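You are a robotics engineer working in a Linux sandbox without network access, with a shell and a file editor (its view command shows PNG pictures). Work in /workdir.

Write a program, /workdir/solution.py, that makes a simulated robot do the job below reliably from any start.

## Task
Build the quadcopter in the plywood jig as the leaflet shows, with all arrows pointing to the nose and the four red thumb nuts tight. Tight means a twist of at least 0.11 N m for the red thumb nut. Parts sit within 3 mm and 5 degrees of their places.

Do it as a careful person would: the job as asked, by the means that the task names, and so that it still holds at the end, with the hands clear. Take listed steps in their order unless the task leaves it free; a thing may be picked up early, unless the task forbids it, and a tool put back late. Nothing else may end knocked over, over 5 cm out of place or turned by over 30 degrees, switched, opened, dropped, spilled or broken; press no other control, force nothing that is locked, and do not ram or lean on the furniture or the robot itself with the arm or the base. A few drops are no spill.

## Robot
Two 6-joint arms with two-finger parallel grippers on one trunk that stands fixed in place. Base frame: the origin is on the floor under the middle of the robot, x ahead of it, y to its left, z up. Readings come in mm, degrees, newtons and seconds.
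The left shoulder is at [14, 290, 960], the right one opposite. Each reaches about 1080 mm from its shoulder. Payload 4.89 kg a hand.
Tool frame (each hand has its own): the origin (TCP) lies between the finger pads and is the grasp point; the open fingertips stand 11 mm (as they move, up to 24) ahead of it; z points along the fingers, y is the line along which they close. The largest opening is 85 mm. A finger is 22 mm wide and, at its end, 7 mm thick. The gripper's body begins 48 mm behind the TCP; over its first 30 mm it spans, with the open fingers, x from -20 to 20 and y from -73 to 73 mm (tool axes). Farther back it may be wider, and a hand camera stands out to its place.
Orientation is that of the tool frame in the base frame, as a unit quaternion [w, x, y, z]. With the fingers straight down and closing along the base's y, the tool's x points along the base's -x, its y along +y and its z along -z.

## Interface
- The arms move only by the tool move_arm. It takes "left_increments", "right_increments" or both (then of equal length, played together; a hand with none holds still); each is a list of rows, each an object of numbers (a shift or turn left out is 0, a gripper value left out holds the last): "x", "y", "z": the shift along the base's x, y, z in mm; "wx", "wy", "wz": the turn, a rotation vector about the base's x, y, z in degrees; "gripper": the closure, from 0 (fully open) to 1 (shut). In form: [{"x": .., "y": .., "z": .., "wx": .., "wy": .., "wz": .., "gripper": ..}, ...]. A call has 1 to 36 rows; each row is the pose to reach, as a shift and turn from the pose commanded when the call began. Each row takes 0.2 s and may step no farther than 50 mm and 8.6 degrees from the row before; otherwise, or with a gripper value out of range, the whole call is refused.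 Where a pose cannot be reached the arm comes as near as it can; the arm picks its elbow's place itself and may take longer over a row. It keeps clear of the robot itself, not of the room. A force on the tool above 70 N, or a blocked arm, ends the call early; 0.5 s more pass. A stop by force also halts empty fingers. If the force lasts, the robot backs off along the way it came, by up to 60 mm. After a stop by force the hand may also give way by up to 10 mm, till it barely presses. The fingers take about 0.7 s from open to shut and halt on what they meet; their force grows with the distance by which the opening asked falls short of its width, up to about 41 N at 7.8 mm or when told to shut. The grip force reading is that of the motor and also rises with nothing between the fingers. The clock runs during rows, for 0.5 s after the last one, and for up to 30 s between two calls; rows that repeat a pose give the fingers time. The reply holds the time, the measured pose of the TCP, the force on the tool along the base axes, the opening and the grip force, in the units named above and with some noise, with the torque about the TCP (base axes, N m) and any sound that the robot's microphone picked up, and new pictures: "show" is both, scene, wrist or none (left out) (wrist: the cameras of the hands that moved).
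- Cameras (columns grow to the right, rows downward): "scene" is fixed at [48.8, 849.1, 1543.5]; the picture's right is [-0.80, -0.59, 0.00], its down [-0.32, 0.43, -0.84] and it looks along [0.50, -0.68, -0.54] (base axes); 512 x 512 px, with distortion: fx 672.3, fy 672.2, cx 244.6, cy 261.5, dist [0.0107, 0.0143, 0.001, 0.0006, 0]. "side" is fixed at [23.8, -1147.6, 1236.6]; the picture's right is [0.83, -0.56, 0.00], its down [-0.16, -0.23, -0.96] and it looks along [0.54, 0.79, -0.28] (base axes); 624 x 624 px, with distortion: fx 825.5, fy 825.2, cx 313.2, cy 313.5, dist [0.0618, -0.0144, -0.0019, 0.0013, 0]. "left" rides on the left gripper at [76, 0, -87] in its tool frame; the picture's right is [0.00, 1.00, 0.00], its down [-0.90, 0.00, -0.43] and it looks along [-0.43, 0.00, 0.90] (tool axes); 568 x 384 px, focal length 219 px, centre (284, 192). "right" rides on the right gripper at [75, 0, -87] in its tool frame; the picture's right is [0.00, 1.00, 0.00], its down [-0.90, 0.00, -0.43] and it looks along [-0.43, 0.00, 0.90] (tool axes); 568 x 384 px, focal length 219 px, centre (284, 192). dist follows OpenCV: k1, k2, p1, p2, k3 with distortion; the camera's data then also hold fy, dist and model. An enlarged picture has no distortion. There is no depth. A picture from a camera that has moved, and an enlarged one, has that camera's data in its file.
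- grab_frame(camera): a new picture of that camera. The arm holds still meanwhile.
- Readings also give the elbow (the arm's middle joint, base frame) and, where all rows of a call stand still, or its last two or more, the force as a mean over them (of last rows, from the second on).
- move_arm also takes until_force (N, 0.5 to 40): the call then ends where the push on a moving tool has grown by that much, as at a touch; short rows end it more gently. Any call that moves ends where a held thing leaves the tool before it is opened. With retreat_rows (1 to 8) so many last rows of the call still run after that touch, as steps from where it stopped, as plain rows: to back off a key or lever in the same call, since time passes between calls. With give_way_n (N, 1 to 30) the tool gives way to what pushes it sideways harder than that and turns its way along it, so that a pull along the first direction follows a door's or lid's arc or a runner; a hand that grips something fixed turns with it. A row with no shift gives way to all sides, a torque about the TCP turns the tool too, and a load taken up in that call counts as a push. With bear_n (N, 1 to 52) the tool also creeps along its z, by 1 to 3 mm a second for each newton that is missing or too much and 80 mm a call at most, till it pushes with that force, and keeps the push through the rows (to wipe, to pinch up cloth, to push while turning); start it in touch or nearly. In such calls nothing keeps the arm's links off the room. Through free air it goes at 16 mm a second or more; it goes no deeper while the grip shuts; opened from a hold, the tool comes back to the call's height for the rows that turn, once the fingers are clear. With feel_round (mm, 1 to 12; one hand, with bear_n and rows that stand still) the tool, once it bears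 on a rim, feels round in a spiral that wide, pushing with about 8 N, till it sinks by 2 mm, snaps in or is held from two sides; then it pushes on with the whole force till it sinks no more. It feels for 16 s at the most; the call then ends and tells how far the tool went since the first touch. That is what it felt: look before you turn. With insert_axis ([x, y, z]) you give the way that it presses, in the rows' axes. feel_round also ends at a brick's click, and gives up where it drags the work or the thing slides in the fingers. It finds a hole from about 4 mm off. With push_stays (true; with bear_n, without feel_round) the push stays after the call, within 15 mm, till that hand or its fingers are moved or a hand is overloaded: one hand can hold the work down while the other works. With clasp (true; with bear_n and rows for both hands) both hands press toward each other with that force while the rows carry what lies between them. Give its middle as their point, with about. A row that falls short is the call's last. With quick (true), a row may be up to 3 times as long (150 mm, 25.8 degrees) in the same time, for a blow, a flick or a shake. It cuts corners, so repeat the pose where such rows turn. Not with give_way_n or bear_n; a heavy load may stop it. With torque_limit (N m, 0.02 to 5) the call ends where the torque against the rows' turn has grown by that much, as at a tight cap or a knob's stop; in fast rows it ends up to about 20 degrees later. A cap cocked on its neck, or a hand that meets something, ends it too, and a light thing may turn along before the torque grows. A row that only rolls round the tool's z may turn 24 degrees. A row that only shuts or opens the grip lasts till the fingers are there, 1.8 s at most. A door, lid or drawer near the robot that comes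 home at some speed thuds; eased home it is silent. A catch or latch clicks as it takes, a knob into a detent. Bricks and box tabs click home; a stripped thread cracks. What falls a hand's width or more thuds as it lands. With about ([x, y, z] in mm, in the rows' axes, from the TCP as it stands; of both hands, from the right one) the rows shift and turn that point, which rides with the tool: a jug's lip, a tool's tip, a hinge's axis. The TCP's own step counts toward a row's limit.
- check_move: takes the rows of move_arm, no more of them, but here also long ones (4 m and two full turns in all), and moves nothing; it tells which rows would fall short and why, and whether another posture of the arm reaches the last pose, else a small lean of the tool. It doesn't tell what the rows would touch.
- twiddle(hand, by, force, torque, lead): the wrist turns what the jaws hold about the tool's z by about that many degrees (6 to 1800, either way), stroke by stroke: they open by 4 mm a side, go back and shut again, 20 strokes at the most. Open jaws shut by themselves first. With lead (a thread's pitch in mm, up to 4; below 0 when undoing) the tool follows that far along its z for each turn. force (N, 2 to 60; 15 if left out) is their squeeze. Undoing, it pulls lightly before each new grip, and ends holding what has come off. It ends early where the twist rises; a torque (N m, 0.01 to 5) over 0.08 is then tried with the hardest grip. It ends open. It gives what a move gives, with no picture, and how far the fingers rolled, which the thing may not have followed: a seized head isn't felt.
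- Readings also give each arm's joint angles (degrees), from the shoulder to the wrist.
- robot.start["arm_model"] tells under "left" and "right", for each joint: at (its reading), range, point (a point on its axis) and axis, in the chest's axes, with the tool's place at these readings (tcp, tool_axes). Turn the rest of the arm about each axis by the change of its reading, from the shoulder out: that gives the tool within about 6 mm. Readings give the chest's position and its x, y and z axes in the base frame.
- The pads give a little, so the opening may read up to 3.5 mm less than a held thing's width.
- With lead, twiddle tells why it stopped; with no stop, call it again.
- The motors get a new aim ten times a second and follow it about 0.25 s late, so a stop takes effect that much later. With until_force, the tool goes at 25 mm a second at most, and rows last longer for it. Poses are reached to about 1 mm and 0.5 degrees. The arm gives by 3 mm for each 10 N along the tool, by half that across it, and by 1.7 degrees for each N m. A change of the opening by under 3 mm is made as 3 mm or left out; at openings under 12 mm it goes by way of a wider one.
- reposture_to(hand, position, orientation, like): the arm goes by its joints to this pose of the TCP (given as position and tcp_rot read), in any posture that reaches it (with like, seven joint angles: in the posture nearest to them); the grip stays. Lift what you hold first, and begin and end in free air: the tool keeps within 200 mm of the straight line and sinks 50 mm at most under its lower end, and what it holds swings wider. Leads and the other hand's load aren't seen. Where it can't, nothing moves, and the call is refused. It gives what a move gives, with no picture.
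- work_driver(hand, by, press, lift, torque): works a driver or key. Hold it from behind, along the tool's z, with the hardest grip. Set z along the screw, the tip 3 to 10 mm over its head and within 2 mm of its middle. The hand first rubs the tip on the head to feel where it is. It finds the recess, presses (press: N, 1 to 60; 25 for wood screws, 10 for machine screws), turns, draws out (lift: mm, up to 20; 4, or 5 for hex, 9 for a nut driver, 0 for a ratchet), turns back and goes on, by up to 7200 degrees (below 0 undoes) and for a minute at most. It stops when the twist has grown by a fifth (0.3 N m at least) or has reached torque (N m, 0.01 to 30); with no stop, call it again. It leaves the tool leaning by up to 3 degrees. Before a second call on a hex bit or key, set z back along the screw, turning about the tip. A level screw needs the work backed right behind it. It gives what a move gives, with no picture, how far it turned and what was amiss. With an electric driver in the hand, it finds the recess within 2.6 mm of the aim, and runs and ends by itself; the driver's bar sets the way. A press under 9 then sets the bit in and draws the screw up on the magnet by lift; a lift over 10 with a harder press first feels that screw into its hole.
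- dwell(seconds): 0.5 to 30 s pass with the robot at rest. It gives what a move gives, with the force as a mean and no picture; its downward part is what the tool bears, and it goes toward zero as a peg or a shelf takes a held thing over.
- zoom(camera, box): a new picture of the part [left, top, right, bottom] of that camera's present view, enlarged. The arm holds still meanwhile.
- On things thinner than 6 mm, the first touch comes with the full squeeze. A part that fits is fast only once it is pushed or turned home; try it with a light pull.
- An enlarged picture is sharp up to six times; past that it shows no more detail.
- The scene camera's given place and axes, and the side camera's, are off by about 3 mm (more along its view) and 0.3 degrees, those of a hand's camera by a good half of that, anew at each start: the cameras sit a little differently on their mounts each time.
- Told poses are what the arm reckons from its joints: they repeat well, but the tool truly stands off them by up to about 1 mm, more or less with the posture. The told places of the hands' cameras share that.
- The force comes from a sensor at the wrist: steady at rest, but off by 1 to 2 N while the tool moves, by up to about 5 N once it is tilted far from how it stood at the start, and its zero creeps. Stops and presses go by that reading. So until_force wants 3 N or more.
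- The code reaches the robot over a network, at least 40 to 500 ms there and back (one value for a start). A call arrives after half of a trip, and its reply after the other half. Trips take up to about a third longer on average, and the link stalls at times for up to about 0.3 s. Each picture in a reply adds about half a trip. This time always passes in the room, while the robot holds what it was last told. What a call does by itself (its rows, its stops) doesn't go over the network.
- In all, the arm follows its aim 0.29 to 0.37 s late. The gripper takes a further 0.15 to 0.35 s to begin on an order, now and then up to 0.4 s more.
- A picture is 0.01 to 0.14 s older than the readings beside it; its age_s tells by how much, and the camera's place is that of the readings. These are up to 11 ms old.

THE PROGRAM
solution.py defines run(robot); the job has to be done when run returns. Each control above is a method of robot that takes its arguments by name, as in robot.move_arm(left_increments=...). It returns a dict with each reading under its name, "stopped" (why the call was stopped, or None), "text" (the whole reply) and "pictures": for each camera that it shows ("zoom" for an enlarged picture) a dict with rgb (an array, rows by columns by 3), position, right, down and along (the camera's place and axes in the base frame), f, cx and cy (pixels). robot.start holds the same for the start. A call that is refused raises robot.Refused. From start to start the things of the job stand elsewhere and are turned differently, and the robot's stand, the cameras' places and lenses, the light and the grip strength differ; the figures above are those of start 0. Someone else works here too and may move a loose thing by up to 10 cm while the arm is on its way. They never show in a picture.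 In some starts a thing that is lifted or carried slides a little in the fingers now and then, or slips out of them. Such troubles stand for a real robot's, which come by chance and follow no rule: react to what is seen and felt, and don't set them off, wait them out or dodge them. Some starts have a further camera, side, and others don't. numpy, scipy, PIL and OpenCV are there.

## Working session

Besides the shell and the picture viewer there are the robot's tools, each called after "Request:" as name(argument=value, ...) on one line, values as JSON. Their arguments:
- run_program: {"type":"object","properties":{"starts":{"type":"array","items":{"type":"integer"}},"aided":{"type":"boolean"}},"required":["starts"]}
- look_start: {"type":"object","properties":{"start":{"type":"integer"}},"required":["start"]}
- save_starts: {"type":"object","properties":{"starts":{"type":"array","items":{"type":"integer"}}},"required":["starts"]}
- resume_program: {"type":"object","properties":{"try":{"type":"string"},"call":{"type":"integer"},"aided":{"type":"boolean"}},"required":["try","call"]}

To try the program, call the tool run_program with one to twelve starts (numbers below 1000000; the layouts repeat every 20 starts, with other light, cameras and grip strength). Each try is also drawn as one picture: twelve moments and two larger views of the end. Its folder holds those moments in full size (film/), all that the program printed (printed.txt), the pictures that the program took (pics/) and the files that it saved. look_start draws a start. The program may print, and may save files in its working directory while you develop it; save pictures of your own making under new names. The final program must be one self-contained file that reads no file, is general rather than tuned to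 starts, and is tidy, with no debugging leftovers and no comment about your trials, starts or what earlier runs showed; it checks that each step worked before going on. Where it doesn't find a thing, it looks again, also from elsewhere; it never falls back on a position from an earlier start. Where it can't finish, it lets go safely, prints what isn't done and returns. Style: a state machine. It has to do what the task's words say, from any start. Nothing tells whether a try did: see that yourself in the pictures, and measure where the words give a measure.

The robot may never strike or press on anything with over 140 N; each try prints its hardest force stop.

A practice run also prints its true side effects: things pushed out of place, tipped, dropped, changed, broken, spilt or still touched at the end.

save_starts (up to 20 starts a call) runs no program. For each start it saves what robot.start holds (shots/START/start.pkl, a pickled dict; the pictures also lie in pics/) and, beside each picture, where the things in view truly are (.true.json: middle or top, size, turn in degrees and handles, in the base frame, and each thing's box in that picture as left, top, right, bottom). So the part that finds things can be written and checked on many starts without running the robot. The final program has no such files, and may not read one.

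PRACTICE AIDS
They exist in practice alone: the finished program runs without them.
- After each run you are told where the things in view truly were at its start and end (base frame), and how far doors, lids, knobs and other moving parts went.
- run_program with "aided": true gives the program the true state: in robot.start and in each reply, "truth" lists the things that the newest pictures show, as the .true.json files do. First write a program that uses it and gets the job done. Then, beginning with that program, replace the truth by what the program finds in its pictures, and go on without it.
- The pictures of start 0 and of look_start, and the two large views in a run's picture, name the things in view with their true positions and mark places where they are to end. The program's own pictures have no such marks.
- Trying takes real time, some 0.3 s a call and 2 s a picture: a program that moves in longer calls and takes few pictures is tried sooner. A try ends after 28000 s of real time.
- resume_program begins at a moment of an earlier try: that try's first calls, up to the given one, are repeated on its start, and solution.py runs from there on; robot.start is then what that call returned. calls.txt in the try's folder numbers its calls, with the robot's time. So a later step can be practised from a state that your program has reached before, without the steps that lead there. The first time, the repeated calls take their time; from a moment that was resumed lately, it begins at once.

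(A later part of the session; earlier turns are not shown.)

```bash
cd /workdir && cat src/40_vision.py src/45_finding.py src/50_room.py
```

```text
# ---------------------------------------------------------------- pictures

CAMERA = shift(75.0, 0.0, -87.2) @ turn(y=-25.46) @ turn(z=90)
PICTURE_SIZE = np.array([568, 384])
FOCAL = 219.4

Fit = namedtuple("Fit", "pose support count")


class View:
    """A hand camera's picture.  `mount` is the camera's true pose in the tool frame."""

    def __init__(self, picture, mount=CAMERA, opening=None):
        u, _, vt = np.linalg.svd(np.array([picture["right"], picture["down"], picture["along"]]).T)
        told = shift(*picture["position"])
        told[:3, :3] = u @ vt
        self.tool = told @ inverse(CAMERA)
        self.camera = self.tool @ mount
        self.fingers = [] if opening is None else [(self.tool, gripper_blocks(opening, margin=1.5))]
        self.focal = picture["f"]
        self.centre = np.array([picture["cx"], picture["cy"]]) - 0.5
        self.rgb = np.asarray(picture["rgb"])
        self.smooth = cv2.GaussianBlur(self.rgb.astype(np.float32), (0, 0), 0.8)

    @property
    def eye(self):
        return place(self.camera)

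    def depth(self, points):
        return np.maximum((points - self.eye) @ self.camera[:3, 2], 1e-3)

    def project(self, points):
        local = (points - self.eye) @ self.camera[:3, :2]
        return self.centre + self.focal * local / self.depth(points)[..., None]

    def rays(self, pixels):
        flat = (np.asarray(pixels, float) - self.centre) / self.focal
        return flat @ self.camera[:3, :2].T + self.camera[:3, 2]

    def on_level(self, pixels, z):
        rays = self.rays(pixels)
        return self.eye + rays * ((z - self.eye[2]) / np.minimum(rays[..., 2:], -1e-3))

    def contains(self, pixels, margin=0):
        size = np.array(self.rgb.shape[1::-1])
        return ((pixels >= margin) & (pixels <= size - 1 - margin)).all(-1)

    def sees(self, points, bodies=(), margin=2):
        seen = self.contains(self.project(points), margin)
        if seen.any():
            seen[seen] = ~hidden(self.eye, points[seen], [*self.fingers, *bodies])
        return seen


def sample(image, pixels):
    pixels = np.clip(pixels, -10, 5000).astype(np.float32)
    return cv2.remap(image, pixels[..., 0], pixels[..., 1], cv2.INTER_LINEAR, borderMode=cv2.BORDER_REPLICATE)


def match_edges(view, edges, pose, reach, bodies):
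    """Look across each visible edge sample, up to `reach` mm, for its step in colour.

    Gives for each sample its place (part frame), the eye, the unit normal of the plane through
    the eye and the step found, and a weight: 0 where there was no step.
    """
    eye = apply(inverse(pose), view.eye)
    outward = np.cross(edges.tangents, UP)
    wall_shows = ((eye - edges.points) * outward).sum(1) > 0
    local = edges.points - np.outer(edges.walls * wall_shows, UP)
    points = apply(pose, local)
    seen = view.sees(points, bodies, margin=4)
    if not seen.any():
        return np.zeros((0, 3)), np.zeros((0, 3)), np.zeros((0, 3)), np.zeros(0)
    local, points = local[seen], points[seen]
    pixels = view.project(points)
    along = unit(view.project(points + 0.05 * edges.tangents[seen] @ pose[:3, :3].T) - pixels)
    across = np.c_[along[:, 1], -along[:, 0]]
    scale = view.focal / np.median(view.depth(points))
    span = max(reach * scale, 2.0)
    offsets = np.arange(-span - 1.5, span + 1.6, 0.5)
    lines = pixels[:, None] + offsets[:, None] * across[:, None]
    side = along[:, None] * min(0.3 * scale, 2.0)
    profile = sum(sample(view.smooth, lines + k * side) for k in (-1, 0, 1)) / 3
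    change, offsets, contrast = (profile[:, 4:] - profile[:, :-4]) / 2, offsets[2:-2], edges.contrast[seen, None]
    slope = np.where(contrast.any(2), (change * contrast).sum(2), np.linalg.norm(change, axis=2))
    before, here, after = slope[:, :-2], slope[:, 1:-1], slope[:, 2:]
    peaks = np.where((here >= before) & (here > after), np.maximum(here, 0), 0)
    best = np.argmax(np.sqrt(peaks) * np.exp(-0.5 * (offsets[1:-1] / span) ** 2), axis=1)
    row = np.arange(len(best))
    a, b, c = before[row, best], here[row, best], after[row, best]
    found = pixels + across * (offsets[1 + best] + 0.25 * (a - c) / np.minimum(a - 2 * b + c, -1e-6))[:, None]
    normals = unit(np.cross(view.rays(found), view.rays(found + along)))
    return local, np.tile(view.eye, (len(local), 1)), normals, np.clip((peaks[row, best] - 2.0) / 6.0, 0, 1)


def fit_pieces(pieces, pose, spread, reaches, expected=None, axes=np.eye(3)):
    """Refine a pose so that its edges lie on those in the views.

    A piece is (view, edges, the bodies that may hide them).  `spread` is how far the pose may
    be expected to lie from `expected`, along and about `axes`.  The fit's support is the share
    of the visible samples that found their edge.
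    """
    expected = pose if expected is None else expected
    frame = np.kron(np.eye(2), axes)
    stiffness = frame @ np.diag(1 / np.array(spread, float) ** 2) @ frame.T
    for reach in reaches:
        matches = [match_edges(view, edges, pose, reach, bodies) for view, edges, bodies in pieces]
        local, eyes, normals, weights = (np.concatenate(column) for column in zip(*matches))
        if len(local) < 8:
            return Fit(pose, 0.0, len(local))
        for _ in range(4):
            points = apply(pose, local)
            errors = ((points - eyes) * normals).sum(1)
            slopes = np.c_[normals, np.radians(np.cross(points - place(pose), normals))]
            trust = weights / (1 + (errors / (0.3 * reach)) ** 2) ** 2 / 0.4 ** 2
            step = np.linalg.solve(slopes.T @ (slopes * trust[:, None]) + stiffness,
                                   -slopes.T @ (trust * errors) - stiffness @ difference(pose, expected))
            pose = nudged(pose, step)
    return Fit(pose, float(np.mean((weights > 0.2) & (np.abs(errors) < 0.4))), len(local))


def fit_edges(edges, pose, views, spread, reaches, bodies=(), **prior):
    return fit_pieces([(view, edges, bodies) for view in views], pose, spread, reaches, **prior)


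def camera_mount(pictures):
    """The camera's pose on the hand from pictures of the open fingers, or None."""
    views, edges = [View(picture) for picture in pictures], open_gripper_edges()
    tool = views[0].tool
    fits = []
    for guess in sorted(itertools.product((0, -3, 3), repeat=3), key=norm):
        fits.append(fit_edges(edges, tool @ shift(*guess), views, spread=(3, 3, 3, 0.3, 0.3, 0.3),
                              reaches=(3, 2, 1, 0.6, 0.3, 0.2), expected=tool))
        if fits[-1].support > 0.93:
            break
    best = max(fits, key=lambda fit: fit.support)
    return inverse(best.pose) @ views[0].camera if best.support > 0.8 else None

# ---------------------------------------------------------------- finding things by their colours

BENCH_TINT = np.array([0.865, 1.0, 0.915])
# A colour's hue, that hue's tolerance and its least strength, with the bench as grey.
HUES = {"red": (0, 17, 0.7), "orange": (-45, 14, 0.6), "yellow": (-74, 15, 0.6), "gold": (-68, 16, 0.55),
        "green": (-142, 25, 0.5), "blue": (127, 22, 0.4), "purple": (55, 22, 0.35), "wood": (-38, 20, 0.22)}
UNSEEN = 0.3
BOARD_LEVEL = 752.0  # first guess at the height of the jig's board

Match = namedtuple("Match", "score pose")


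def ramp(values, zero, one):
    return np.clip((values - zero) / (one - zero), 0, 1).astype(np.float32)


class Colours:
    """For each pixel of a view, how well it shows each named colour (0 to 1)."""

    def __init__(self, view):
        self.view = view
        logs = np.log((view.smooth + 4) / self.bench_colour(view))
        self.red, self.blue = logs[..., 0] - logs[..., 1], logs[..., 2] - logs[..., 1]
        self.light = logs.max(2)
        self.maps = {}
        rows, columns = np.mgrid[2:view.rgb.shape[0]:4, 2:view.rgb.shape[1]:4]
        far = view.eye + 400 * view.rays(np.c_[columns.ravel(), rows.ravel()])
        free = ~hidden(view.eye, far, view.fingers).reshape(rows.shape)
        self.free = cv2.resize(free.astype(np.float32), view.rgb.shape[1::-1])

    @staticmethod
    def bench_colour(view):
        """The bench's colour in this picture, estimated where too little of it shows."""
        pixels = view.smooth[::5, ::5].reshape(-1, 3) + 4
        bright = pixels[pixels[:, 1] > 0.5 * np.percentile(pixels[:, 1], 85)]
        tint = np.log(bright / bright[:, 1:2] / BENCH_TINT)
        bench = bright[(np.abs(tint[:, 0]) < 0.07) & (np.abs(tint[:, 2]) < 0.11)]
        return np.median(bench, axis=0) if len(bench) > 0.08 * len(pixels) else BENCH_TINT * np.median(bright[:, 1])

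    def __getitem__(self, name):
        if name not in self.maps:
            self.maps[name] = 1 - self[name[1:]] if name.startswith("-") else self.classify(name)
        return self.maps[name]

    def classify(self, name):
        strength = np.hypot(self.red, self.blue)
        if name == "black":
            return ramp(self.light, -0.5, -0.85)
        if name == "pit":
            width = 2 * int(4 * self.view.focal / (self.view.eye[2] - BOARD_LEVEL)) + 1
            disc = cv2.getStructuringElement(cv2.MORPH_ELLIPSE, (width, width))
            depth = cv2.morphologyEx(self.light.astype(np.float32), cv2.MORPH_BLACKHAT, disc)
            return ramp(cv2.dilate(depth, np.ones((width // 3, width // 3))), 0.15, 0.5)
        if name == "bench":
            return ramp(strength, 0.15, 0.09) * self["-black"]
        if name in HUES:
            hue, tolerance, least = HUES[name]
            off_hue = np.abs(wrap(np.degrees(np.arctan2(self.blue, self.red)) - hue))
            shade = ramp(strength, 0.9, 0.65) * self["-black"] if name == "wood" else ramp(self.light, -1.35, -1.1)
            return ramp(off_hue, 1.5 * tolerance, 0.8 * tolerance) * ramp(strength, 0.7 * least, 1.1 * least) * shade
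        neutral = ramp(np.hypot(self.red - 0.14, self.blue - 0.09), 0.17, 0.1)
        if name == "white":
            return neutral * ramp(self.light, -0.25, 0.05)
        return neutral * self["-black"] * (ramp(self.light, 0.35, 0.1) if name == "grey" else 1)


def plan_view(colours, name, xs, ys, z):
    """How well each cell of a level grid at height z shows a colour, in the given views."""
    points = np.stack(np.meshgrid(xs, ys, [z], indexing="ij"), -1)[:, :, 0]
    total, weight = np.full(points.shape[:2], 1e-3 * UNSEEN, np.float32), np.full(points.shape[:2], 1e-3, np.float32)
    for shades in colours:
        view = shades.view
        pixels = view.project(points)
        seen = sample(shades.free, pixels) * view.contains(pixels)
        blur = 0.35 * (xs[1] - xs[0]) * view.focal / max(view.eye[2] - z, 50)
        total += seen * sample(cv2.GaussianBlur(shades[name], (0, 0), blur), pixels)
        weight += seen
    return total / weight


def match_looks(model, colours, low, high, z, cell):
    """For each cell between two corners, the best score and heading of an upright model there."""
    middle = np.r_[np.concatenate([points for _, points in model.looks])[:, :2].mean(0), 0].round()
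    looks = [(name, points - middle) for name, points in model.looks]
    radius = max(np.hypot(points[:, 0], points[:, 1]).max() for _, points in looks)
    border = int(radius / cell) + 2
    size = np.maximum(np.ceil((np.asarray(high) - low) / cell).astype(int), 1)
    xs, ys = (low[k] + cell * np.arange(-border, size[k] + border) for k in (0, 1))
    levels = {(name, level) for name, points in looks for level in points[:, 2]}
    plans = {(name, level): plan_view(colours, name, xs, ys, z + level) for name, level in levels}
    yaws = [0] if model.round else np.linspace(0, 360, int(min(4.5 * radius / cell, 180)), endpoint=False)
    best, best_yaw = np.zeros(size, np.float32), np.zeros(size)
    for yaw in yaws:
        score = np.ones(size, np.float32)
        for name, points in looks:
            cells = np.rint(apply(turn(z=yaw), points)[:, :2] / cell).astype(int) + border
            score *= sum(plans[name, level][i:i + size[0], j:j + size[1]]
                         for (i, j), level in zip(cells, points[:, 2])) / len(points)
        best_yaw[score > best] = yaw
        best = np.maximum(best, score)

    def pose_at(i, j):
        return level_pose(low[0] + cell * i, low[1] + cell * j, z, best_yaw[i, j]) @ shift(*-middle)

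    return best ** (1 / len(looks)), pose_at, middle


def search(model, colours, low, high, z, most=1):
    """The best few places of a model, between two corners of the bench and about height z."""
    size = np.ptp(np.concatenate([points for _, points in model.looks])[:, 0])
    coarse = np.clip(size / 14, 1.0, 4.0)
    scores, pose_at, middle = match_looks(model, colours, np.asarray(low, float), high, z, coarse)
    matches = []
    for _ in range(most):
        i, j = np.unravel_index(np.argmax(scores), scores.shape)
        if scores[i, j] < 0.35:
            break
        centre = apply(pose_at(i, j), middle)[:2]
        cv2.circle(scores, (int(j), int(i)), int(max(12, size / 5) / coarse), 0, -1)
        fine, fine_pose_at, _ = match_looks(model, colours, centre - 1.5 * coarse, centre + 1.6 * coarse, z, coarse / 2.5)
        matches.append(Match(float(fine.max()), fine_pose_at(*np.unravel_index(np.argmax(fine), fine.shape))))
    return sorted(matches, key=lambda match: -match.score)


def looks_score(model, pose, colours, bodies=()):
    """How well the views show the model's colours at this pose (0 to 1)."""
    score = 1.0
    for name, points in model.looks:
        points = apply(pose, points)
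        total, count = 0.1 * UNSEEN, 0.1
        for shades in colours:
            seen = shades.view.sees(points, bodies)
            total += sample(shades[name], shades.view.project(points)[None])[0][seen].sum()
            count += seen.sum()
        score *= total / count
    return score ** (1 / len(model.looks))


def refine(kind, pose, colours):
    """Measure a loose part near a rough pose.  Gives a Match whose score joins edges and colours."""
    model, views = MODELS[kind], [shades.view for shades in colours]
    if kind in LONG_PARTS:
        guesses, spread, reaches = [pose], (8, 8, 8, 5, 5, 4), (4, 3, 2, 1.5, 1, 0.6, 0.4)
    else:
        turns = (0, 180) if kind == "flight controller" else (0,)
        guesses, spread, reaches = [pose @ turn(z=a) for a in turns], (3, 3, 0.3, 0.1, 0.1, 6), (2, 1.5, 1, 0.6, 0.4)
    fit = max((fit_edges(model.edges, guess, views, spread=spread, reaches=reaches) for guess in guesses),
              key=lambda fit: fit.support)
    shown = min(1.0, fit.count / (0.6 * len(model.edges.points)))
    return Match(float(looks_score(model, fit.pose, colours) * np.sqrt(fit.support * shown)), fit.pose)


def detect(kind, colours, low, high, bench, most):
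    """Upright parts of one kind between two corners of the bench."""
    eye, found = colours[0].view.eye, []
    for score, pose in search(MODELS[kind], colours, low, high, bench.level + LONG_PARTS.get(kind, 0), most):
        if score > 0.6:
            rise = 0 if kind in LONG_PARTS else bench.ground(place(pose)) - bench.level
            found.append(refine(kind, shift(*(eye - place(pose)) * rise / (eye[2] - pose[2, 3])) @ pose, colours))
    return found
# ---------------------------------------------------------------- reach

ARM_BASE = {"left": np.array([60.0, 420.0, 960.0]), "right": np.array([60.0, -420.0, 960.0])}
WRIST_OFFSET = {"left": -134.0, "right": 134.0}
HAND_LENGTH, WRIST_LINK = 242.0, 100.0
LEAST_STRETCH, EASY_STRETCH, FULL_STRETCH, FULL_ROLL = 200.0, 770.0, 808.0, 170.0

# stretch: from the shoulder to the forearm's end.  roll: the last joint's angle.
Posture = namedtuple("Posture", "stretch roll")


def wrist_frame(side, point, axis):
    """The wrist's pose with the TCP at a point and the fingers along an axis: the tool's axes at no roll."""
    wrist = point - HAND_LENGTH * axis
    x, y = (wrist - ARM_BASE[side])[:2]
    azimuth = np.arctan2(y, x) - np.arcsin(np.clip(WRIST_OFFSET[side] / np.hypot(x, y), -1, 1))
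    inward = unit(np.cross([-np.sin(azimuth), np.cos(azimuth), 0], axis))
    frame = shift(*wrist)
    frame[:3, :3] = np.c_[inward, np.cross(axis, inward), axis]
    return frame


def posture(side, tool):
    wrist = wrist_frame(side, place(tool), tool[:3, 2])
    span = norm(apply(wrist, [WRIST_LINK, 0, 0]) - ARM_BASE[side])
    return Posture(np.sqrt(max(span ** 2 - WRIST_OFFSET[side] ** 2, 0)), -heading(inverse(wrist) @ tool))


def tool_pose(side, point, axis, roll):
    return wrist_frame(side, point, axis) @ shift(z=HAND_LENGTH) @ turn(z=-roll)


def strain(side, tool, full_roll=FULL_ROLL):
    """0 for a pose that the arm takes with ease, more toward its limits and infinite beyond."""
    stretch, roll = posture(side, tool)
    if not LEAST_STRETCH < stretch < FULL_STRETCH or abs(roll) > full_roll:
        return np.inf
    return 3 * max(0, (stretch - EASY_STRETCH) / (FULL_STRETCH - EASY_STRETCH)) ** 2 + (roll / full_roll) ** 4


def line(side, start, end, pace, turn_pace=7.0):
    """Poses from one tool pose on to another, in steps, rolling the way that the wrist can."""
    rolls = posture(side, start).roll, posture(side, end).roll
    angle = max(norm(rotation_vector(end @ inverse(start))), abs(rolls[1] - rolls[0]))
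    count = int(max(norm(place(end) - place(start)) / pace, angle / turn_pace)) + 1
    while True:
        poses = [tool_pose(side, (1 - s) * place(start) + s * place(end), unit((1 - s) * start[:3, 2] + s * end[:3, 2]),
                           (1 - s) * rolls[0] + s * rolls[1]) for s in np.linspace(0, 1, count + 1)]
        if all(norm(difference(b, a)[3:]) < turn_pace + 1 for a, b in zip(poses, poses[1:])):
            return poses[1:]
        count += 1 + count // 4


# ---------------------------------------------------------------- clearance

TOUCHING, AMPLE_GAP = 0.5, 9.0


def edge_points(blocks, step=3.0):
    """Points along the edges of blocks."""
    points = []
    for low, high in np.asarray(blocks, float):
        for axis in range(3):
            ticks = list(zip(low, high))
            ticks[axis] = np.linspace(low[axis], high[axis], int((high[axis] - low[axis]) / step) + 2)
            points += itertools.product(*ticks)
    return np.array(points)


def corner_points(blocks):
    return np.array([point for low, high in np.asarray(blocks, float) for point in itertools.product(*zip(low, high))])


def distance(points, blocks):
    """The least distance from points to blocks, below 0 inside."""
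    if not len(points) or not len(blocks):
        return np.inf
    excess = np.maximum(blocks[:, None, 0] - points, points - blocks[:, None, 1])
    return (np.sqrt((np.maximum(excess, 0) ** 2).sum(2)) + np.minimum(excess.max(2), 0)).min()


class Solid:
    """Blocks in their own frame."""

    def __init__(self, blocks):
        self.blocks = np.asarray(blocks, float)
        self.corners = corner_points(blocks)
        self.low, self.high = self.corners.min(0), self.corners.max(0)

    def edges(self):
        return edge_points(self.blocks)


@functools.cache
def part_solid(kind):
    return Solid(MODELS[kind].blocks)


@functools.cache
def hand_solid(narrow, wide):
    """The room that the hand takes while the fingers move between two openings."""
    both = np.array([gripper_blocks(narrow), gripper_blocks(wide)])
    return Solid([*np.stack([both[:, :, 0].min(0), both[:, :, 1].max(0)], 1), *HAND_BLOCKS])


class Obstacle:
    """A solid at a pose, or with no solid just points."""

    def __init__(self, pose, solid=None, points=None):
        self.inward, self.solid = inverse(pose), solid
        self.points = apply(pose, solid.edges if solid else points)

    def gap(self, pose, solid):
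        """The distance to a solid at a pose: exact up to AMPLE_GAP, and at most that."""
        points = (self.points - place(pose)) @ pose[:3, :3]
        near = ((points > solid.low - AMPLE_GAP) & (points < solid.high + AMPLE_GAP)).all(1)
        gap = min(AMPLE_GAP, distance(points[near], solid.blocks))
        return min(gap, distance(apply(self.inward @ pose, solid.corners), self.solid.blocks)) if self.solid else gap


def crowding(pose, solid, obstacles):
    """0 for a solid with ample room, more as things come near and infinite where it touches one."""
    total = 0.0
    for obstacle in obstacles:
        gap = obstacle.gap(pose, solid)
        if gap < TOUCHING:
            return np.inf
        total += 6 * (1 - gap / AMPLE_GAP) ** 3
    return total
```

```bash
cd /workdir && cat src/55_planning.py src/60_bench.py src/70_hand.py
```

```text
# ---------------------------------------------------------------- choosing a hand and a grasp

SIDES = ("left", "right")
CARRY_HEIGHT = 75.0  # over the board, for the lowest point of the hand and its load
TWIDDLE_ROLL = 75.0  # leaves the wrist room for a stroke either way

# The fingers close across the part's x, turned by `yaw`, at `x` along it, with the camera
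# toward its -x.  tips: how high over the part's underside the fingertips may end, best first.
Grip = namedtuple("Grip", "yaw x width tips cost")


def grips(yaws, width, tips, x=0.0, cost=0.0):
    return [Grip(yaw, x, width, tips, cost) for yaw in yaws]


ARM_GRIPS = grips([0], 14.2, (-3, 1), x=81) + grips([180], 14.2, (-3, 1), x=-81, cost=5)
GRIPS = {
    "stud plate": grips(range(0, 360, 90), 68, (16,), x=32) + grips(range(0, 360, 90), 68, (16,), x=-32, cost=3),
    "orange arm": ARM_GRIPS, "blue arm": ARM_GRIPS,
    "speed controller": grips((0, 180), 42, (2.5,)),
    "flight controller": grips(range(0, 360, 90), 39, (2,)),
    "video transmitter": grips((0, 180), 32, (4.5,)),
    "camera pod": grips((0, 180), 35, (9, 15)),
    "spacer": grips([0], 12, (16, 21)),
    "battery deck": grips([0], 46, (-4.5, -1.5)),
    "thumb nut": grips([0], 15.5, (4.5,))}
TILTS = (0, 10, -10, 20, -20, 30, -30, 40, -40)

# pose: the tool's in the part's frame.  opening: that of the fingers on their way down.
Grasp = namedtuple("Grasp", "cost pose width opening tilt")
# start, goal: the part's poses, in the variants of its symmetry that suit the grasp.
Plan = namedtuple("Plan", "cost side grasp start goal")


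@functools.cache
def grasps(kind):
    """All ways to hold a part, best first."""
    itself, found = Obstacle(np.eye(4), part_solid(kind)), []
    for grip, tilt, (slack, tightness) in itertools.product(GRIPS[kind], TILTS, ((14, 0), (7, 1.5))):
        for rank, tips in enumerate(grip.tips):
            lowest_corner = np.array([6 * np.clip(tilt / 30, -1, 1), 0, -FINGER_WIDTH / 2 * abs(np.sin(np.radians(tilt)))])
            pose = (turn(z=grip.yaw) @ shift(*([grip.x, 0, tips] - lowest_corner)) @ turn(y=tilt)
                    @ FINGERS_DOWN @ shift(z=-fingertip_lead(grip.width)))
            opening = grip.width + slack
            if itself.gap(pose, hand_solid(opening, opening)) > 2:
                cost = grip.cost + 1.5 * rank + tightness + 2 * bool(tilt) + 0.6 * (tilt / 10) ** 2
                found.append(Grasp(cost, pose, grip.width, opening, tilt))
    return sorted(found, key=lambda grasp: grasp.cost)


def variants(kind, pose):
    """The poses in which a part looks and fits the same."""
    turns = range(0, 360, 15) if MODELS[kind].round else (0, 180) if kind == "battery deck" else (0,)
    return [pose @ turn(z=angle) for angle in turns]


def best_site(side, sites, grasp, obstacles, bound, full_roll=FULL_ROLL):
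    """The cheapest (cost, pose), below a bound, among (cost, pose) sites of a part held by a grasp."""
    reachable = []
    for cost, pose in sites:
        tool = pose @ grasp.pose
        cost += max(strain(side, tool, full_roll), strain(side, shift(z=CARRY_HEIGHT + 15) @ tool))
        reachable.append((cost, pose, tool))
    best = (np.inf, None)
    for cost, pose, tool in sorted(reachable, key=lambda site: site[0]):
        if cost >= min(bound, best[0] - 0.3):
            break
        cost += crowding(tool, hand_solid(grasp.width, grasp.opening), obstacles)
        if cost < best[0]:
            best = (cost, pose)
    return best


def plan_transfer(kind, start, goals, obstacles, prejudice, screw_on=False):
    """The best way to carry a part to one of the (cost, pose) goals with one hand, or None.

    prejudice(side, grasp) is a further cost.
    """
    starts = [(0, pose) for pose in variants(kind, start)]
    goals = [(cost, variant) for cost, pose in goals for variant in variants(kind, pose)]
    best = Plan(60.0, None, None, None, None)
    for grasp, side in itertools.product(grasps(kind), SIDES):
        cost = grasp.cost + prejudice(side, grasp)
        if cost >= best.cost or (screw_on and grasp.tilt):
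            continue
        pick_cost, start = best_site(side, starts, grasp, obstacles, best.cost - cost)
        if cost + pick_cost < best.cost:
            goal_cost, goal = best_site(side, goals, grasp, obstacles, best.cost - cost - pick_cost,
                                        TWIDDLE_ROLL if screw_on else FULL_ROLL)
            if cost + pick_cost + goal_cost < best.cost:
                best = Plan(cost + pick_cost + goal_cost, side, grasp, start, goal)
    return best if best.side else None

# ---------------------------------------------------------------- what is known about the bench

TRAY_THICKNESS = 6.5
# In the jig's frame: where loose parts may lie, and free places on the board to put one down.
BENCH_LOW, BENCH_HIGH = np.array([-340.0, -420.0]), np.array([205.0, 455.0])
BOARD_SPOTS = [(15, 92), (106, 30), (106, -30), (15, -92)]
FURNITURE_SOLID, JIG_SOLID, LEAFLET_SOLID = Solid(FURNITURE), Solid(JIG.blocks), Solid(LEAFLET.blocks)


class Part:
    def __init__(self, kind, pose, score=1.0):
        self.kind, self.pose, self.score = kind, pose, score
        self.model, self.solid = MODELS[kind], part_solid(kind)
        self.failures = Counter()

    @property
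    def middle(self):
        return apply(self.pose, (self.solid.low + self.solid.high) / 2)

    @property
    def body(self):
        return self.pose, self.model.blocks

    def obstacle(self):
        return Obstacle(self.pose, self.solid)


class Bench:
    """The jig, what is fitted in it and what lies around it."""

    def __init__(self, jig):
        self.jig = jig
        self.plate = jig @ shift(z=RAIL_TOP)
        self.leaflet = self.leaflet_at(-155)
        self.trays = np.zeros((0, 3))
        self.loose, self.fitted = [], []

    @property
    def level(self):
        return self.jig[2, 3] - BOARD_THICKNESS

    def local(self, points):
        return apply(inverse(self.jig), points)

    def ground(self, point):
        """The height of the board, a tray or the bench under a point."""
        if np.abs(self.local(point)[:2]).max() < 126:
            return self.jig[2, 3]
        on_tray = np.count_nonzero(np.linalg.norm((self.trays - point)[:, :2], axis=1) < 12) > 20
        return self.level + TRAY_THICKNESS * on_tray

    def leaflet_at(self, x):
        return self.jig @ shift(x, -64, -BOARD_THICKNESS) @ turn(y=60)

    def open_seats(self):
        """The seats that the first unfinished step has left."""
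        for step in STEPS:
            seats = [seat for seat in step if not any(seat is done for done in self.fitted)]
            if seats:
                return seats
        return []

    def missing(self):
        """How many of each kind are neither fitted nor known to lie about."""
        return Counter(COUNTS) - Counter(thing.kind for thing in self.fitted + self.loose)

    def assembly(self):
        return [Part(seat.kind, self.plate @ seat.pose) for seat in self.fitted]

    def obstacles(self, but=None):
        fixed = [Obstacle(self.jig, FURNITURE_SOLID), Obstacle(self.jig, JIG_SOLID), Obstacle(self.leaflet, LEAFLET_SOLID),
                 Obstacle(np.eye(4), points=self.trays)]
        return fixed + [part.obstacle() for part in self.assembly() + self.loose if part is not but]

    def blockers(self, kind, pose, but):
        """The loose parts that lie where a part of this kind is to go."""
        return [part for part in self.loose if part is not but and part.obstacle().gap(pose, part_solid(kind)) < 4]

    def plan_fitting(self, part, seat, prejudice, start=None):
        goal = self.plate @ seat.pose
        if self.blockers(part.kind, goal, part):
            return None
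        return plan_transfer(part.kind, part.pose if start is None else start, [(0, goal)], self.obstacles(but=part),
                             prejudice, screw_on=part.kind == "thumb nut")

    def plan_relay(self, part, seat, prejudice):
        """A plan to put a part down where it can be taken to its seat."""
        for x, y in BOARD_SPOTS:
            goals = []
            for yaw in [0] if part.model.round else range(0, 360, 45):
                pose = self.jig @ level_pose(x, y, 0, yaw)
                if all(other.obstacle().gap(pose, part.solid) > 5 for other in self.assembly() + self.loose if other is not part):
                    onward = self.plan_fitting(part, seat, lambda side, grasp: 0, start=pose)
                    goals += [(onward.cost, pose)] if onward else []
            plan = goals and plan_transfer(part.kind, part.pose, goals, self.obstacles(but=part), prejudice)
            if plan:
                return plan
        return None

    def relocate(self, measured, expected):
        """Correct the jig and the plate by what one of them was found to be off."""
        correction = measured @ inverse(expected)
        self.jig, self.plate = correction @ self.jig, correction @ self.plate

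    def measure_work(self, sights):
        """Measure the assembly, or else the empty jig, in (view, bodies that hide it) sights."""
        parts = self.assembly()
        pieces = [(moved(part.model.edges, seat.pose), [other.body for other in parts if other is not part])
                  for seat, part in zip(self.fitted, parts)] or [(moved(JIG.edges, inverse(self.plate) @ self.jig), [])]
        fit = fit_pieces([(view, edges, bodies + more) for view, more in sights for edges, bodies in pieces],
                         self.plate, (2, 2, 1.5, 0.05, 0.05, 0.5), (2.5, 1.5, 1, 0.6, 0.4))
        self.relocate(fit.pose, self.plate)
        return fit

    def measure_leaflet(self, views):
        fits = [fit_edges(LEAFLET.edges, self.leaflet_at(x), views, (15, 15, 0.1, 0.01, 0.01, 3), (16, 10, 6, 3, 2, 1),
                          axes=self.jig[:3, :3]) for x in (-155, -172)]
        best = max(fits, key=lambda fit: fit.support)
        if best.support > 0.4:
            self.leaflet = best.pose

    def map_trays(self, colours):
        """Note where wood shows beside the jig's board."""
        reach = apply(self.jig, [(x, y, 0) for x, y in itertools.product(*zip(BENCH_LOW, BENCH_HIGH))])
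        xs, ys = (np.arange(low, high, 4.0) for low, high in zip(reach.min(0)[:2], reach.max(0)[:2]))
        wood = plan_view(colours, "wood", xs, ys, self.level + TRAY_THICKNESS) > 0.6
        rows, columns = np.nonzero(cv2.morphologyEx(wood.astype(np.uint8), cv2.MORPH_OPEN, np.ones((3, 3))))
        points = np.c_[xs[rows], ys[columns], np.full(len(rows), self.level + TRAY_THICKNESS)]
        self.trays = points[self.on_bench(points) & (np.abs(self.local(points)[:, :2]).max(1) > 136)]

    def on_bench(self, points):
        """Whether points lie over the part of the bench that the leaflet leaves free."""
        local, sheet = self.local(points)[..., :2], apply(inverse(self.leaflet), points)
        return ((local > BENCH_LOW) & (local < BENCH_HIGH)).all(-1) & ((sheet[..., 2] > 0) | (sheet[..., 1] > 212))

    def take_stock(self, sightings):
        """Add the best sightings of missing parts to the loose ones."""
        for part in sorted(sightings, key=lambda part: -part.score - 0.3 * (not part.model.round)):
            if (self.missing()[part.kind] and part.score > 0.35 and self.on_bench(part.middle)
                    and not any(clash(part, other) for other in self.loose + self.assembly())):
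                self.loose.append(part)


def clash(part, other):
    """Whether a sighting is likely to be a piece of another part, or the same part again."""
    if {part.kind, other.kind} == {"stud plate", "battery deck"} or part.kind == other.kind:
        return norm((part.middle - other.middle)[:2]) < (9 if part.model.round else 20)
    flattened = other.solid.blocks + [[0, 0, -50], [0, 0, 50]]
    return part.model.round and distance(apply(inverse(other.pose), [part.middle]), flattened) < 2

# ---------------------------------------------------------------- one arm with its gripper and camera

ROWS_PER_CALL = 36
FINGER_BOXES = ([142, 192, 426, 384], [213, 288, 355, 384])
SURVEY_BOXES = ([40, 20, 324, 212], [244, 20, 528, 212])


class Halted(Exception):
    """A move through what should be free air was cut short."""


class Hand:
    def __init__(self, robot, side):
        self.robot, self.side = robot, side
        self.mount = None
        self.offset = np.zeros(6)  # from the told pose to the one that the camera's data imply
        self.least_opening = 0.0
        self.note(robot.start)
        self.commanded = self.told

    def note(self, reply):
        w, x, y, z = reply[f"{self.side}_tcp_rot"]
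        self.told = shift(*reply[f"{self.side}_position"])
        self.told[:3, :3] = Rotation.from_quat([x, y, z, w]).as_matrix()
        self.opening = reply[f"{self.side}_width"]
        self.force = np.array(reply[f"{self.side}_force"])
        return reply

    @property
    def pose(self):
        """Where the tool is."""
        return nudged(self.told, self.offset)

    @property
    def aim(self):
        """Where the tool was last sent.  The arm takes a pose only to about a millimetre."""
        return nudged(self.commanded, self.offset)

    def play(self, poses, opening=None, **options):
        """Run one call with a row for each pose.  Gives why it was stopped, or None."""
        steps = [difference(pose, self.aim) for pose in poses]
        rows = [dict(zip(("x", "y", "z", "wx", "wy", "wz"), step.round(3).tolist())) for step in steps]
        if opening is not None:
            rows[0]["gripper"] = float(np.clip(1 - opening / WIDE_OPEN, 0, 1))
        reply = self.note(self.robot.move_arm(**{f"{self.side}_increments": rows}, **options))
        self.commanded = nudged(self.commanded, steps[-1])
        if reply["stopped"] and "until_force" in options:
            self.commanded[2, 3] = self.told[2, 3]
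        elif reply["stopped"] or "fell short" in reply["text"]:
            self.commanded = self.told
        return reply["stopped"]

    def move(self, *poses, pace=40.0, opening=None):
        """Go through free air by way of these poses."""
        path = [self.aim]
        for pose in poses:
            path += line(self.side, path[-1], pose, pace) if norm(difference(pose, path[-1])) > 0.01 else []
        path = path[1:] + path[-1:]
        while path:
            count = sum(1 for _ in itertools.takewhile(
                lambda pose: norm(difference(pose, self.aim)[3:]) < 160, path[:ROWS_PER_CALL]))
            stopped = self.play(path[:count], opening)
            if stopped:
                raise Halted(stopped)
            path, opening = path[count:], None
        self.commanded = nudged(self.commanded, 0.2 * difference(self.told, self.commanded))

    def feel_down(self, tool, legs, force):
        """Go straight down to a tool pose until a touch.  A leg is (height over it, step size)."""
        heights = [self.aim[2, 3] - tool[2, 3]] * 3
        for end, step in legs:
            if end < heights[-1]:
                heights += np.linspace(heights[-1], end, int(np.ceil((heights[-1] - end) / step)) + 1)[1:].tolist()
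        path = [shift(z=height) @ tool for height in heights]
        return any(self.play(path[first:first + ROWS_PER_CALL], until_force=force)
                   for first in range(0, len(path), ROWS_PER_CALL))

    def set_opening(self, opening):
        self.play([self.aim] * 2, opening)

    def picture(self, box):
        picture = self.robot.zoom(camera=self.side, box=[int(round(edge)) for edge in box])["pictures"]["zoom"]
        self.offset = difference(View(picture).tool, self.told)
        return picture

    def view(self, box):
        return View(self.picture(box), CAMERA if self.mount is None else self.mount, max(self.opening, self.least_opening))

    def look(self, points, margin=6.0):
        """A view enlarged to take in these points, with a margin in mm."""
        local = apply(inverse(self.pose @ (CAMERA if self.mount is None else self.mount)), points)
        depths = np.maximum(local[:, 2:], 20)
        low = np.maximum((PICTURE_SIZE / 2 + FOCAL * (local[:, :2] - margin) / depths).min(0), 0)
        high = np.minimum((PICTURE_SIZE / 2 + FOCAL * (local[:, :2] + margin) / depths).max(0), PICTURE_SIZE)
        size = PICTURE_SIZE * np.clip(((high - low) / PICTURE_SIZE).max(), 1 / 6, 1)
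        corner = np.clip((low + high - size) / 2, 0, PICTURE_SIZE - size)
        return self.view([*corner, *(corner + size)])

    def calibrate(self):
        """Find out how the camera sits on the hand, if that is not known yet."""
        if self.mount is None and self.opening > WIDE_OPEN - 0.5:
            self.mount = camera_mount([self.picture(box) for box in FINGER_BOXES])
```

```bash
cd /workdir && cat src/80_builder.py; cat dev/dbg.sh; cat dev/lg.py
```

```text
# ---------------------------------------------------------------- the state machine

PARKED = {"left": shift(400, 470, 1080) @ FINGERS_DOWN, "right": shift(380, -440, 1080) @ FINGERS_DOWN}
# Where to look for the jig, in the base frame.
JIG_STATIONS = [("left", 780, 100), ("left", 640, 300), ("right", 780, -200), ("left", 600, 0), ("right", 600, -300)]
# Where to look for parts, in the jig's frame.
SURVEY_STATIONS = [("left", 85, -220), ("left", -60, -220), ("left", -60, 0), ("left", 85, 0),
                   ("right", 85, 280), ("right", -60, 280), ("right", -230, 300)]


def overlook(side, target, yaw, height, least_slant=0):
    """A tool pose whose camera sees a target from a height, as steeply as the arm's reach allows."""
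    for slant in range(least_slant, 50, 5):
        tool = level_pose(*target, yaw) @ turn(y=-slant) @ shift(-45, 0, height / np.cos(np.radians(slant)))
        tool = tool @ FINGERS_DOWN @ shift(*-place(CAMERA))
        if strain(side, tool) < 2:
            break
    return tool


class Builder:
    """Each state is a method that gives the next state."""

    def __init__(self, robot):
        self.robot = robot
        self.hands = {side: Hand(robot, side) for side in SIDES}
        self.hand = self.hands["left"]
        self.parked = set()
        self.bench = self.part = self.seat = self.plan = None
        self.held = None  # the held part's pose in the tool frame
        self.tries = Counter()
        self.trouble = None

    def run(self):
        state = self.find_jig
        while state:
            try:
                state = state()
            except Halted as halt:
                state = self.recover if self.held is not None and self.hand.opening < self.plan.grasp.width - 4.5 else self.give_up(str(halt))

    # ------------------------------------------------------------ getting about

    def use(self, side):
        """Work with this hand from now on, with the other one out of the way."""
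        for other in SIDES:
            if other != side and other not in self.parked:
                self.hand = self.hands[other]
                self.travel(PARKED[other])
                self.parked.add(other)
        self.parked.discard(side)
        self.hand = self.hands[side]

    def raised(self, tool):
        """The tool pose, raised as far as needed to pass over everything on the bench."""
        points = hand_solid(0, WIDE_OPEN).corners
        if self.held is not None:
            points = np.r_[points, apply(self.held, self.part.solid.corners)]
        board = self.bench.jig[2, 3] if self.bench else BOARD_LEVEL
        return shift(z=max(0, board + CARRY_HEIGHT - apply(tool, points)[:, 2].min())) @ tool

    def forward(self, tool):
        """The tool pose, drawn as far from the leaflet as needed to turn freely."""
        return shift(*max(0, -30 - self.bench.local(place(tool))[0]) * self.bench.jig[:3, 0]) @ tool if self.bench else tool

    def travel(self, goal, opening=None):
        """Go up, across and down to a tool pose."""
        start, end = self.raised(self.hand.aim), self.raised(goal)
        far = norm(difference(end, start)[:2]) > 120 or norm(difference(end, start)[3:]) > 20
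        route = [start, self.forward(start), self.forward(end), end] if far else [start, end]
        across = [self.raised(pose) for a, b in zip(route, route[1:]) if norm(difference(a, b)) > 1
                  for pose in line(self.hand.side, a, b, 30)]
        if norm(difference(start, self.hand.aim)) > 3 and opening is not None:
            self.hand.move(start)
        self.hand.move(start, *across, goal, opening=opening)

    # ------------------------------------------------------------ finding the work

    def find_jig(self):
        for side, x, y in JIG_STATIONS:
            self.use(side)
            self.travel(overlook(side, (x, y, BOARD_LEVEL), 0, 350, least_slant=15), opening=WIDE_OPEN)
            self.hand.calibrate()
            views = [self.hand.view(box) for box in SURVEY_BOXES]
            for match in search(JIG, [Colours(view) for view in views], (x - 170, y - 300), (x + 200, y + 300), BOARD_LEVEL, 2):
                fit = fit_edges(JIG.edges, match.pose, views, (8, 8, 8, 0.05, 0.05, 4), (8, 5, 3, 2, 1, 0.6))
                if match.score > 0.55 and fit.support > 0.4 and fit.count > 100:
                    self.bench = Bench(fit.pose)
                    return self.survey
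        return self.give_up("the jig was not found")

    def scan(self, side, x, y, kinds, height=320):
        """Look over a stretch of the bench.  Gives the views' colours and the parts sighted."""
        bench = self.bench
        self.use(side)
        self.travel(overlook(side, apply(bench.jig, [x, y, -BOARD_THICKNESS]), heading(bench.jig) + 180, height), WIDE_OPEN)
        self.hand.calibrate()
        colours = [Colours(self.hand.view(box)) for box in SURVEY_BOXES]
        frame = [(0, 0), (PICTURE_SIZE[0], 0), (0, PICTURE_SIZE[1]), PICTURE_SIZE]
        seen = np.concatenate([shades.view.on_level(frame, bench.level)[:, :2] for shades in colours])
        return colours, [Part(kind, match.pose, match.score) for kind in kinds for match in detect(
            kind, colours, seen.min(0), seen.max(0), bench, COUNTS[kind] + (4 if kind == "spacer" else 1))]

    def survey(self):
        colours, sightings = [], []
        for station in SURVEY_STATIONS:
            shades, parts = self.scan(*station, MODELS)
            colours += shades
            sightings += parts
        views = [shades.view for shades in colours]
        self.bench.relocate(fit_edges(JIG.edges, self.bench.jig, views, (3, 3, 3, 0.02, 0.02, 1), (3, 2, 1, 0.6)).pose, self.bench.jig)
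        self.bench.measure_leaflet(views)
        self.bench.map_trays(colours)
        self.bench.take_stock(sightings)
        return self.choose

    def recover(self):
        self.part.pose = self.hand.pose @ self.held
        self.held, self.hand.least_opening = None, 0.0
        return self.search_nearby

    def search_nearby(self):
        part, bench = self.part, self.bench
        bench.loose.remove(part)
        x, y, _ = bench.local(part.middle)
        bench.take_stock([other for other in self.scan(self.hand.side, x, y, [part.kind])[1] if other.score > 0.55])
        return self.search_again if bench.missing()[part.kind] else self.choose

    def search_again(self):
        kinds = {seat.kind for seat in self.bench.open_seats()}
        self.tries["search"] += 1
        if self.tries["search"] > 3:
            return self.give_up("a part was not found")
        sightings = []
        for side, x, y in SURVEY_STATIONS:
            sightings += self.scan(side, x, y, kinds)[1]
        self.bench.take_stock(sightings)
        return self.choose

    # ------------------------------------------------------------ deciding

    def prejudice(self, side, grasp):
        return 1.0 * (side != self.hand.side) + 4 * self.part.failures[side, grasp.tilt, grasp.opening]

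    def choose(self):
        bench = self.bench
        seats = bench.open_seats()
        if not seats:
            return self.finish
        pairs = [(seat, part) for seat in seats for part in bench.loose if part.kind == seat.kind]
        if not pairs:
            return self.search_again
        for relay in (False, True):
            for seat, self.part in pairs:
                self.plan = (bench.plan_relay if relay else bench.plan_fitting)(self.part, seat, self.prejudice)
                if self.plan:
                    self.seat = None if relay else seat
                    return self.approach
        return self.give_up(f"there is no way to take the {seats[0].kind} to its place")

    # ------------------------------------------------------------ picking up

    def approach(self):
        part, grasp, bench = self.part, self.plan.grasp, self.bench
        self.tries["approach"] += 1
        if self.tries["approach"] > 8:
            return self.give_up(f"the {part.kind} could not be fitted")
        self.use(self.plan.side)
        hand, variant = self.hand, inverse(part.pose) @ self.plan.start
        obstacles, solid = bench.obstacles(), hand_solid(grasp.opening, grasp.opening)
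        above = self.raised(self.plan.start @ grasp.pose)
        aside = [shift(*-way * unit(above[:3, 0] * [1, 1, 0])) @ above for way in (60, 30)]
        self.travel(next((pose for pose in aside if strain(hand.side, pose) < 3 and crowding(pose, solid, obstacles) == 0), above),
                    grasp.opening)
        first = hand.look(apply(part.pose, part.solid.corners), margin=25)
        match = refine(part.kind, part.pose, [Colours(first)])
        if match.score < 0.45:
            return self.search_nearby
        part.pose = match.pose
        tool = part.pose @ variant @ grasp.pose
        hand.move(self.raised(tool), shift(z=22) @ tool)
        second = hand.look(apply(part.pose, part.solid.corners))
        spread = (2, 2, 3, 2, 2, 3) if part.kind in LONG_PARTS else (2, 2, 2, 0.1, 0.1, 3)
        fit = fit_edges(part.model.edges, part.pose, [first, second], spread, (2, 1.5, 1, 0.6, 0.4))
        if fit_edges(part.model.edges, fit.pose, [second], (0.1,) * 6, (0.4,)).support < 0.4:
            return self.approach
        part.pose = fit.pose
        self.plan = self.plan._replace(start=part.pose @ variant)
        return self.grasp

    def grasp(self):
        hand, grasp = self.hand, self.plan.grasp
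        tool = self.plan.start @ grasp.pose
        hand.feel_down(tool, [(4, 2.5), (0, 1.5)], force=5)
        if hand.pose[2, 3] - tool[2, 3] < 1.5:
            hand.set_opening(0)
            if -4.5 < hand.opening - grasp.width < 1.5:
                self.held, hand.least_opening = inverse(hand.pose) @ self.plan.start, grasp.width
                return self.lift
            hand.set_opening(grasp.opening)
        self.part.failures[hand.side, grasp.tilt, grasp.opening] += 1
        hand.move(self.raised(hand.aim), pace=15)
        return self.choose

    def measure_held(self, view):
        tool = view.tool
        fit = fit_edges(self.part.model.edges, tool @ self.held, [view], (0.6, 0.3, 0.3, 0.2, 1.0, 0.3), (2, 1.5, 1, 0.6, 0.4),
                        axes=(tool @ turn(y=self.plan.grasp.tilt))[:3, :3])
        self.held = inverse(tool) @ fit.pose
        return fit

    def look_at_held(self):
        return self.hand.look(apply(self.hand.pose @ self.held, self.part.solid.corners))

    def lift(self):
        self.hand.move(shift(z=30) @ self.hand.aim, pace=8)
        self.measure_held(self.look_at_held())
        return self.align if self.seat else self.put_down

    # ------------------------------------------------------------ fitting

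    def holding_at(self, pose, height=0.0):
        """The tool pose that holds the part at a height over a pose."""
        return shift(z=height) @ pose @ inverse(self.held)

    def goal(self):
        return self.bench.plate @ self.seat.pose @ self.variant

    def look_at_work(self):
        points = apply(self.bench.plate, spots((-80, 80), (60,), 0) if self.bench.fitted else spots((-125, 125), (125,), -8))
        view = self.hand.look(points[apply(inverse(self.hand.pose), points)[:, 0] > -150])
        return view

    def align(self):
        hand, bench = self.hand, self.bench
        self.variant = inverse(bench.plate @ self.seat.pose) @ self.plan.goal
        self.travel(self.raised(self.holding_at(self.goal(), self.seat.rise + 25)))
        first = self.look_at_work()
        bench.measure_work([(first, [(first.tool @ self.held, self.part.model.blocks)])])
        hand.move(self.holding_at(self.goal(), self.seat.rise + 5), pace=12)
        second = self.look_at_work()
        self.measure_held(self.look_at_held())
        bench.measure_work([(view, [(view.tool @ self.held, self.part.model.blocks)]) for view in (first, second)])
        return self.insert

    def short(self):
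        """How far the held part is above its seat."""
        return (self.hand.pose @ self.held)[2, 3] - self.goal()[2, 3]

    def insert(self):
        hand, rise = self.hand, self.seat.rise
        for force in (5, 10):
            hand.feel_down(self.holding_at(self.goal()), [(rise - 3, 1), (3, 3), (-4, 1)], force)
            if self.short() < 1.2:
                return self.release
            if self.part.kind == "thumb nut":
                return self.tighten
        self.tries["insert"] += 1
        if self.tries["insert"] > 2:
            return self.give_up(f"the {self.part.kind} does not go home")
        hand.move(self.holding_at(self.goal(), rise + 5), pace=5)
        return self.align

    def tighten(self):
        for _ in range(4):
            reply = self.hand.note(self.robot.twiddle(hand=self.hand.side, by=1800, force=20, torque=0.15, lead=0.7))
            self.hand.commanded = self.hand.told
            if reply["stopped"]:
                break
        return self.release

    def release(self):
        hand = self.hand
        hand.set_opening(self.plan.grasp.width + 7)
        self.held, hand.least_opening = None, 0.0
        hand.move(self.raised(shift(z=10) @ hand.aim), pace=12)
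        return self.check if self.seat else self.choose

    def put_down(self):
        goal = self.plan.goal
        self.travel(self.holding_at(goal, 12))
        self.hand.feel_down(self.holding_at(goal), [(3, 3), (-5, 1)], force=4)
        self.part.pose = level_pose(*place(goal), 0) if self.part.model.round else goal
        return self.release

    def check(self):
        bench = self.bench
        view = self.hand.look(apply(self.goal(), self.part.solid.corners), margin=25)
        fit = fit_edges(self.part.model.edges, self.goal(), [view], (2, 2, 1, 1, 1, 3), (2, 1.5, 1, 0.6, 0.4),
                        bodies=[part.body for part in bench.assembly()])
        bench.loose.remove(self.part)
        bench.fitted.append(self.seat)
        self.tries.clear()
        return self.choose

    # ------------------------------------------------------------ ending

    def give_up(self, trouble):
        self.trouble = trouble
        return self.finish

    def finish(self):
        if self.trouble:
            print(f"Not done: {self.trouble}.")
        if self.held is None:
            self.travel(PARKED[self.hand.side])
        return None


def run(robot):
    Builder(robot).run()
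#!/bin/bash
# condensed debug log of a run
grep -v -E "fit#.*(refine|approach v\[[0-9]+\] )|\] (grasp|lift|align|insert|release|check)$" /workdir/runs/$1*/debug.txt | cut -c1-${2:-220} | sed 's/move_arm {.until_force.: /feel /; s/measure_//; s/  */ /g; s/\[ /[/g'
from core import *
def load(run):
    L=pickle.load(open(glob.glob(f'/workdir/runs/{run}*/log.pkl')[0] if not run.endswith('.pkl') else run,'rb')); V=[]
    for d in L['views']:
        v=View.__new__(View); v.__dict__.update(d); v.rgb=cv2.imdecode(d['jpg'],1); v.smooth=cv2.GaussianBlur(v.rgb.astype(np.float32),(0,0),.8); V.append(v)
    L['V']=V; return L
def show(L,n,pose=None):
    f=L['fits'][n]; ims={}
    for i,e,b in f['pieces']: ims[i]=draw(L['V'][i],Edges(*e),f['pose'] if pose is None else pose,b,ims.get(i))
    for i in ims: cv2.putText(ims[i],f'f{n} v{i}',(3,14),0,.5,(255,255,0),1)
    return list(ims.values())
if __name__=='__main__':
    L=load(sys.argv[1]); ims=[]
    for a in sys.argv[2:]:
        if a[0]=='v':
            im=(255*(L['V'][int(a[1:])].rgb/255.)**.75).astype(np.uint8); cv2.putText(im,a,(3,14),0,.5,(255,255,0),1); ims.append(im)
        else: ims+=show(L,int(a))
    mont(ims,min(3,len(ims)),'/workdir/v/a.png')
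```

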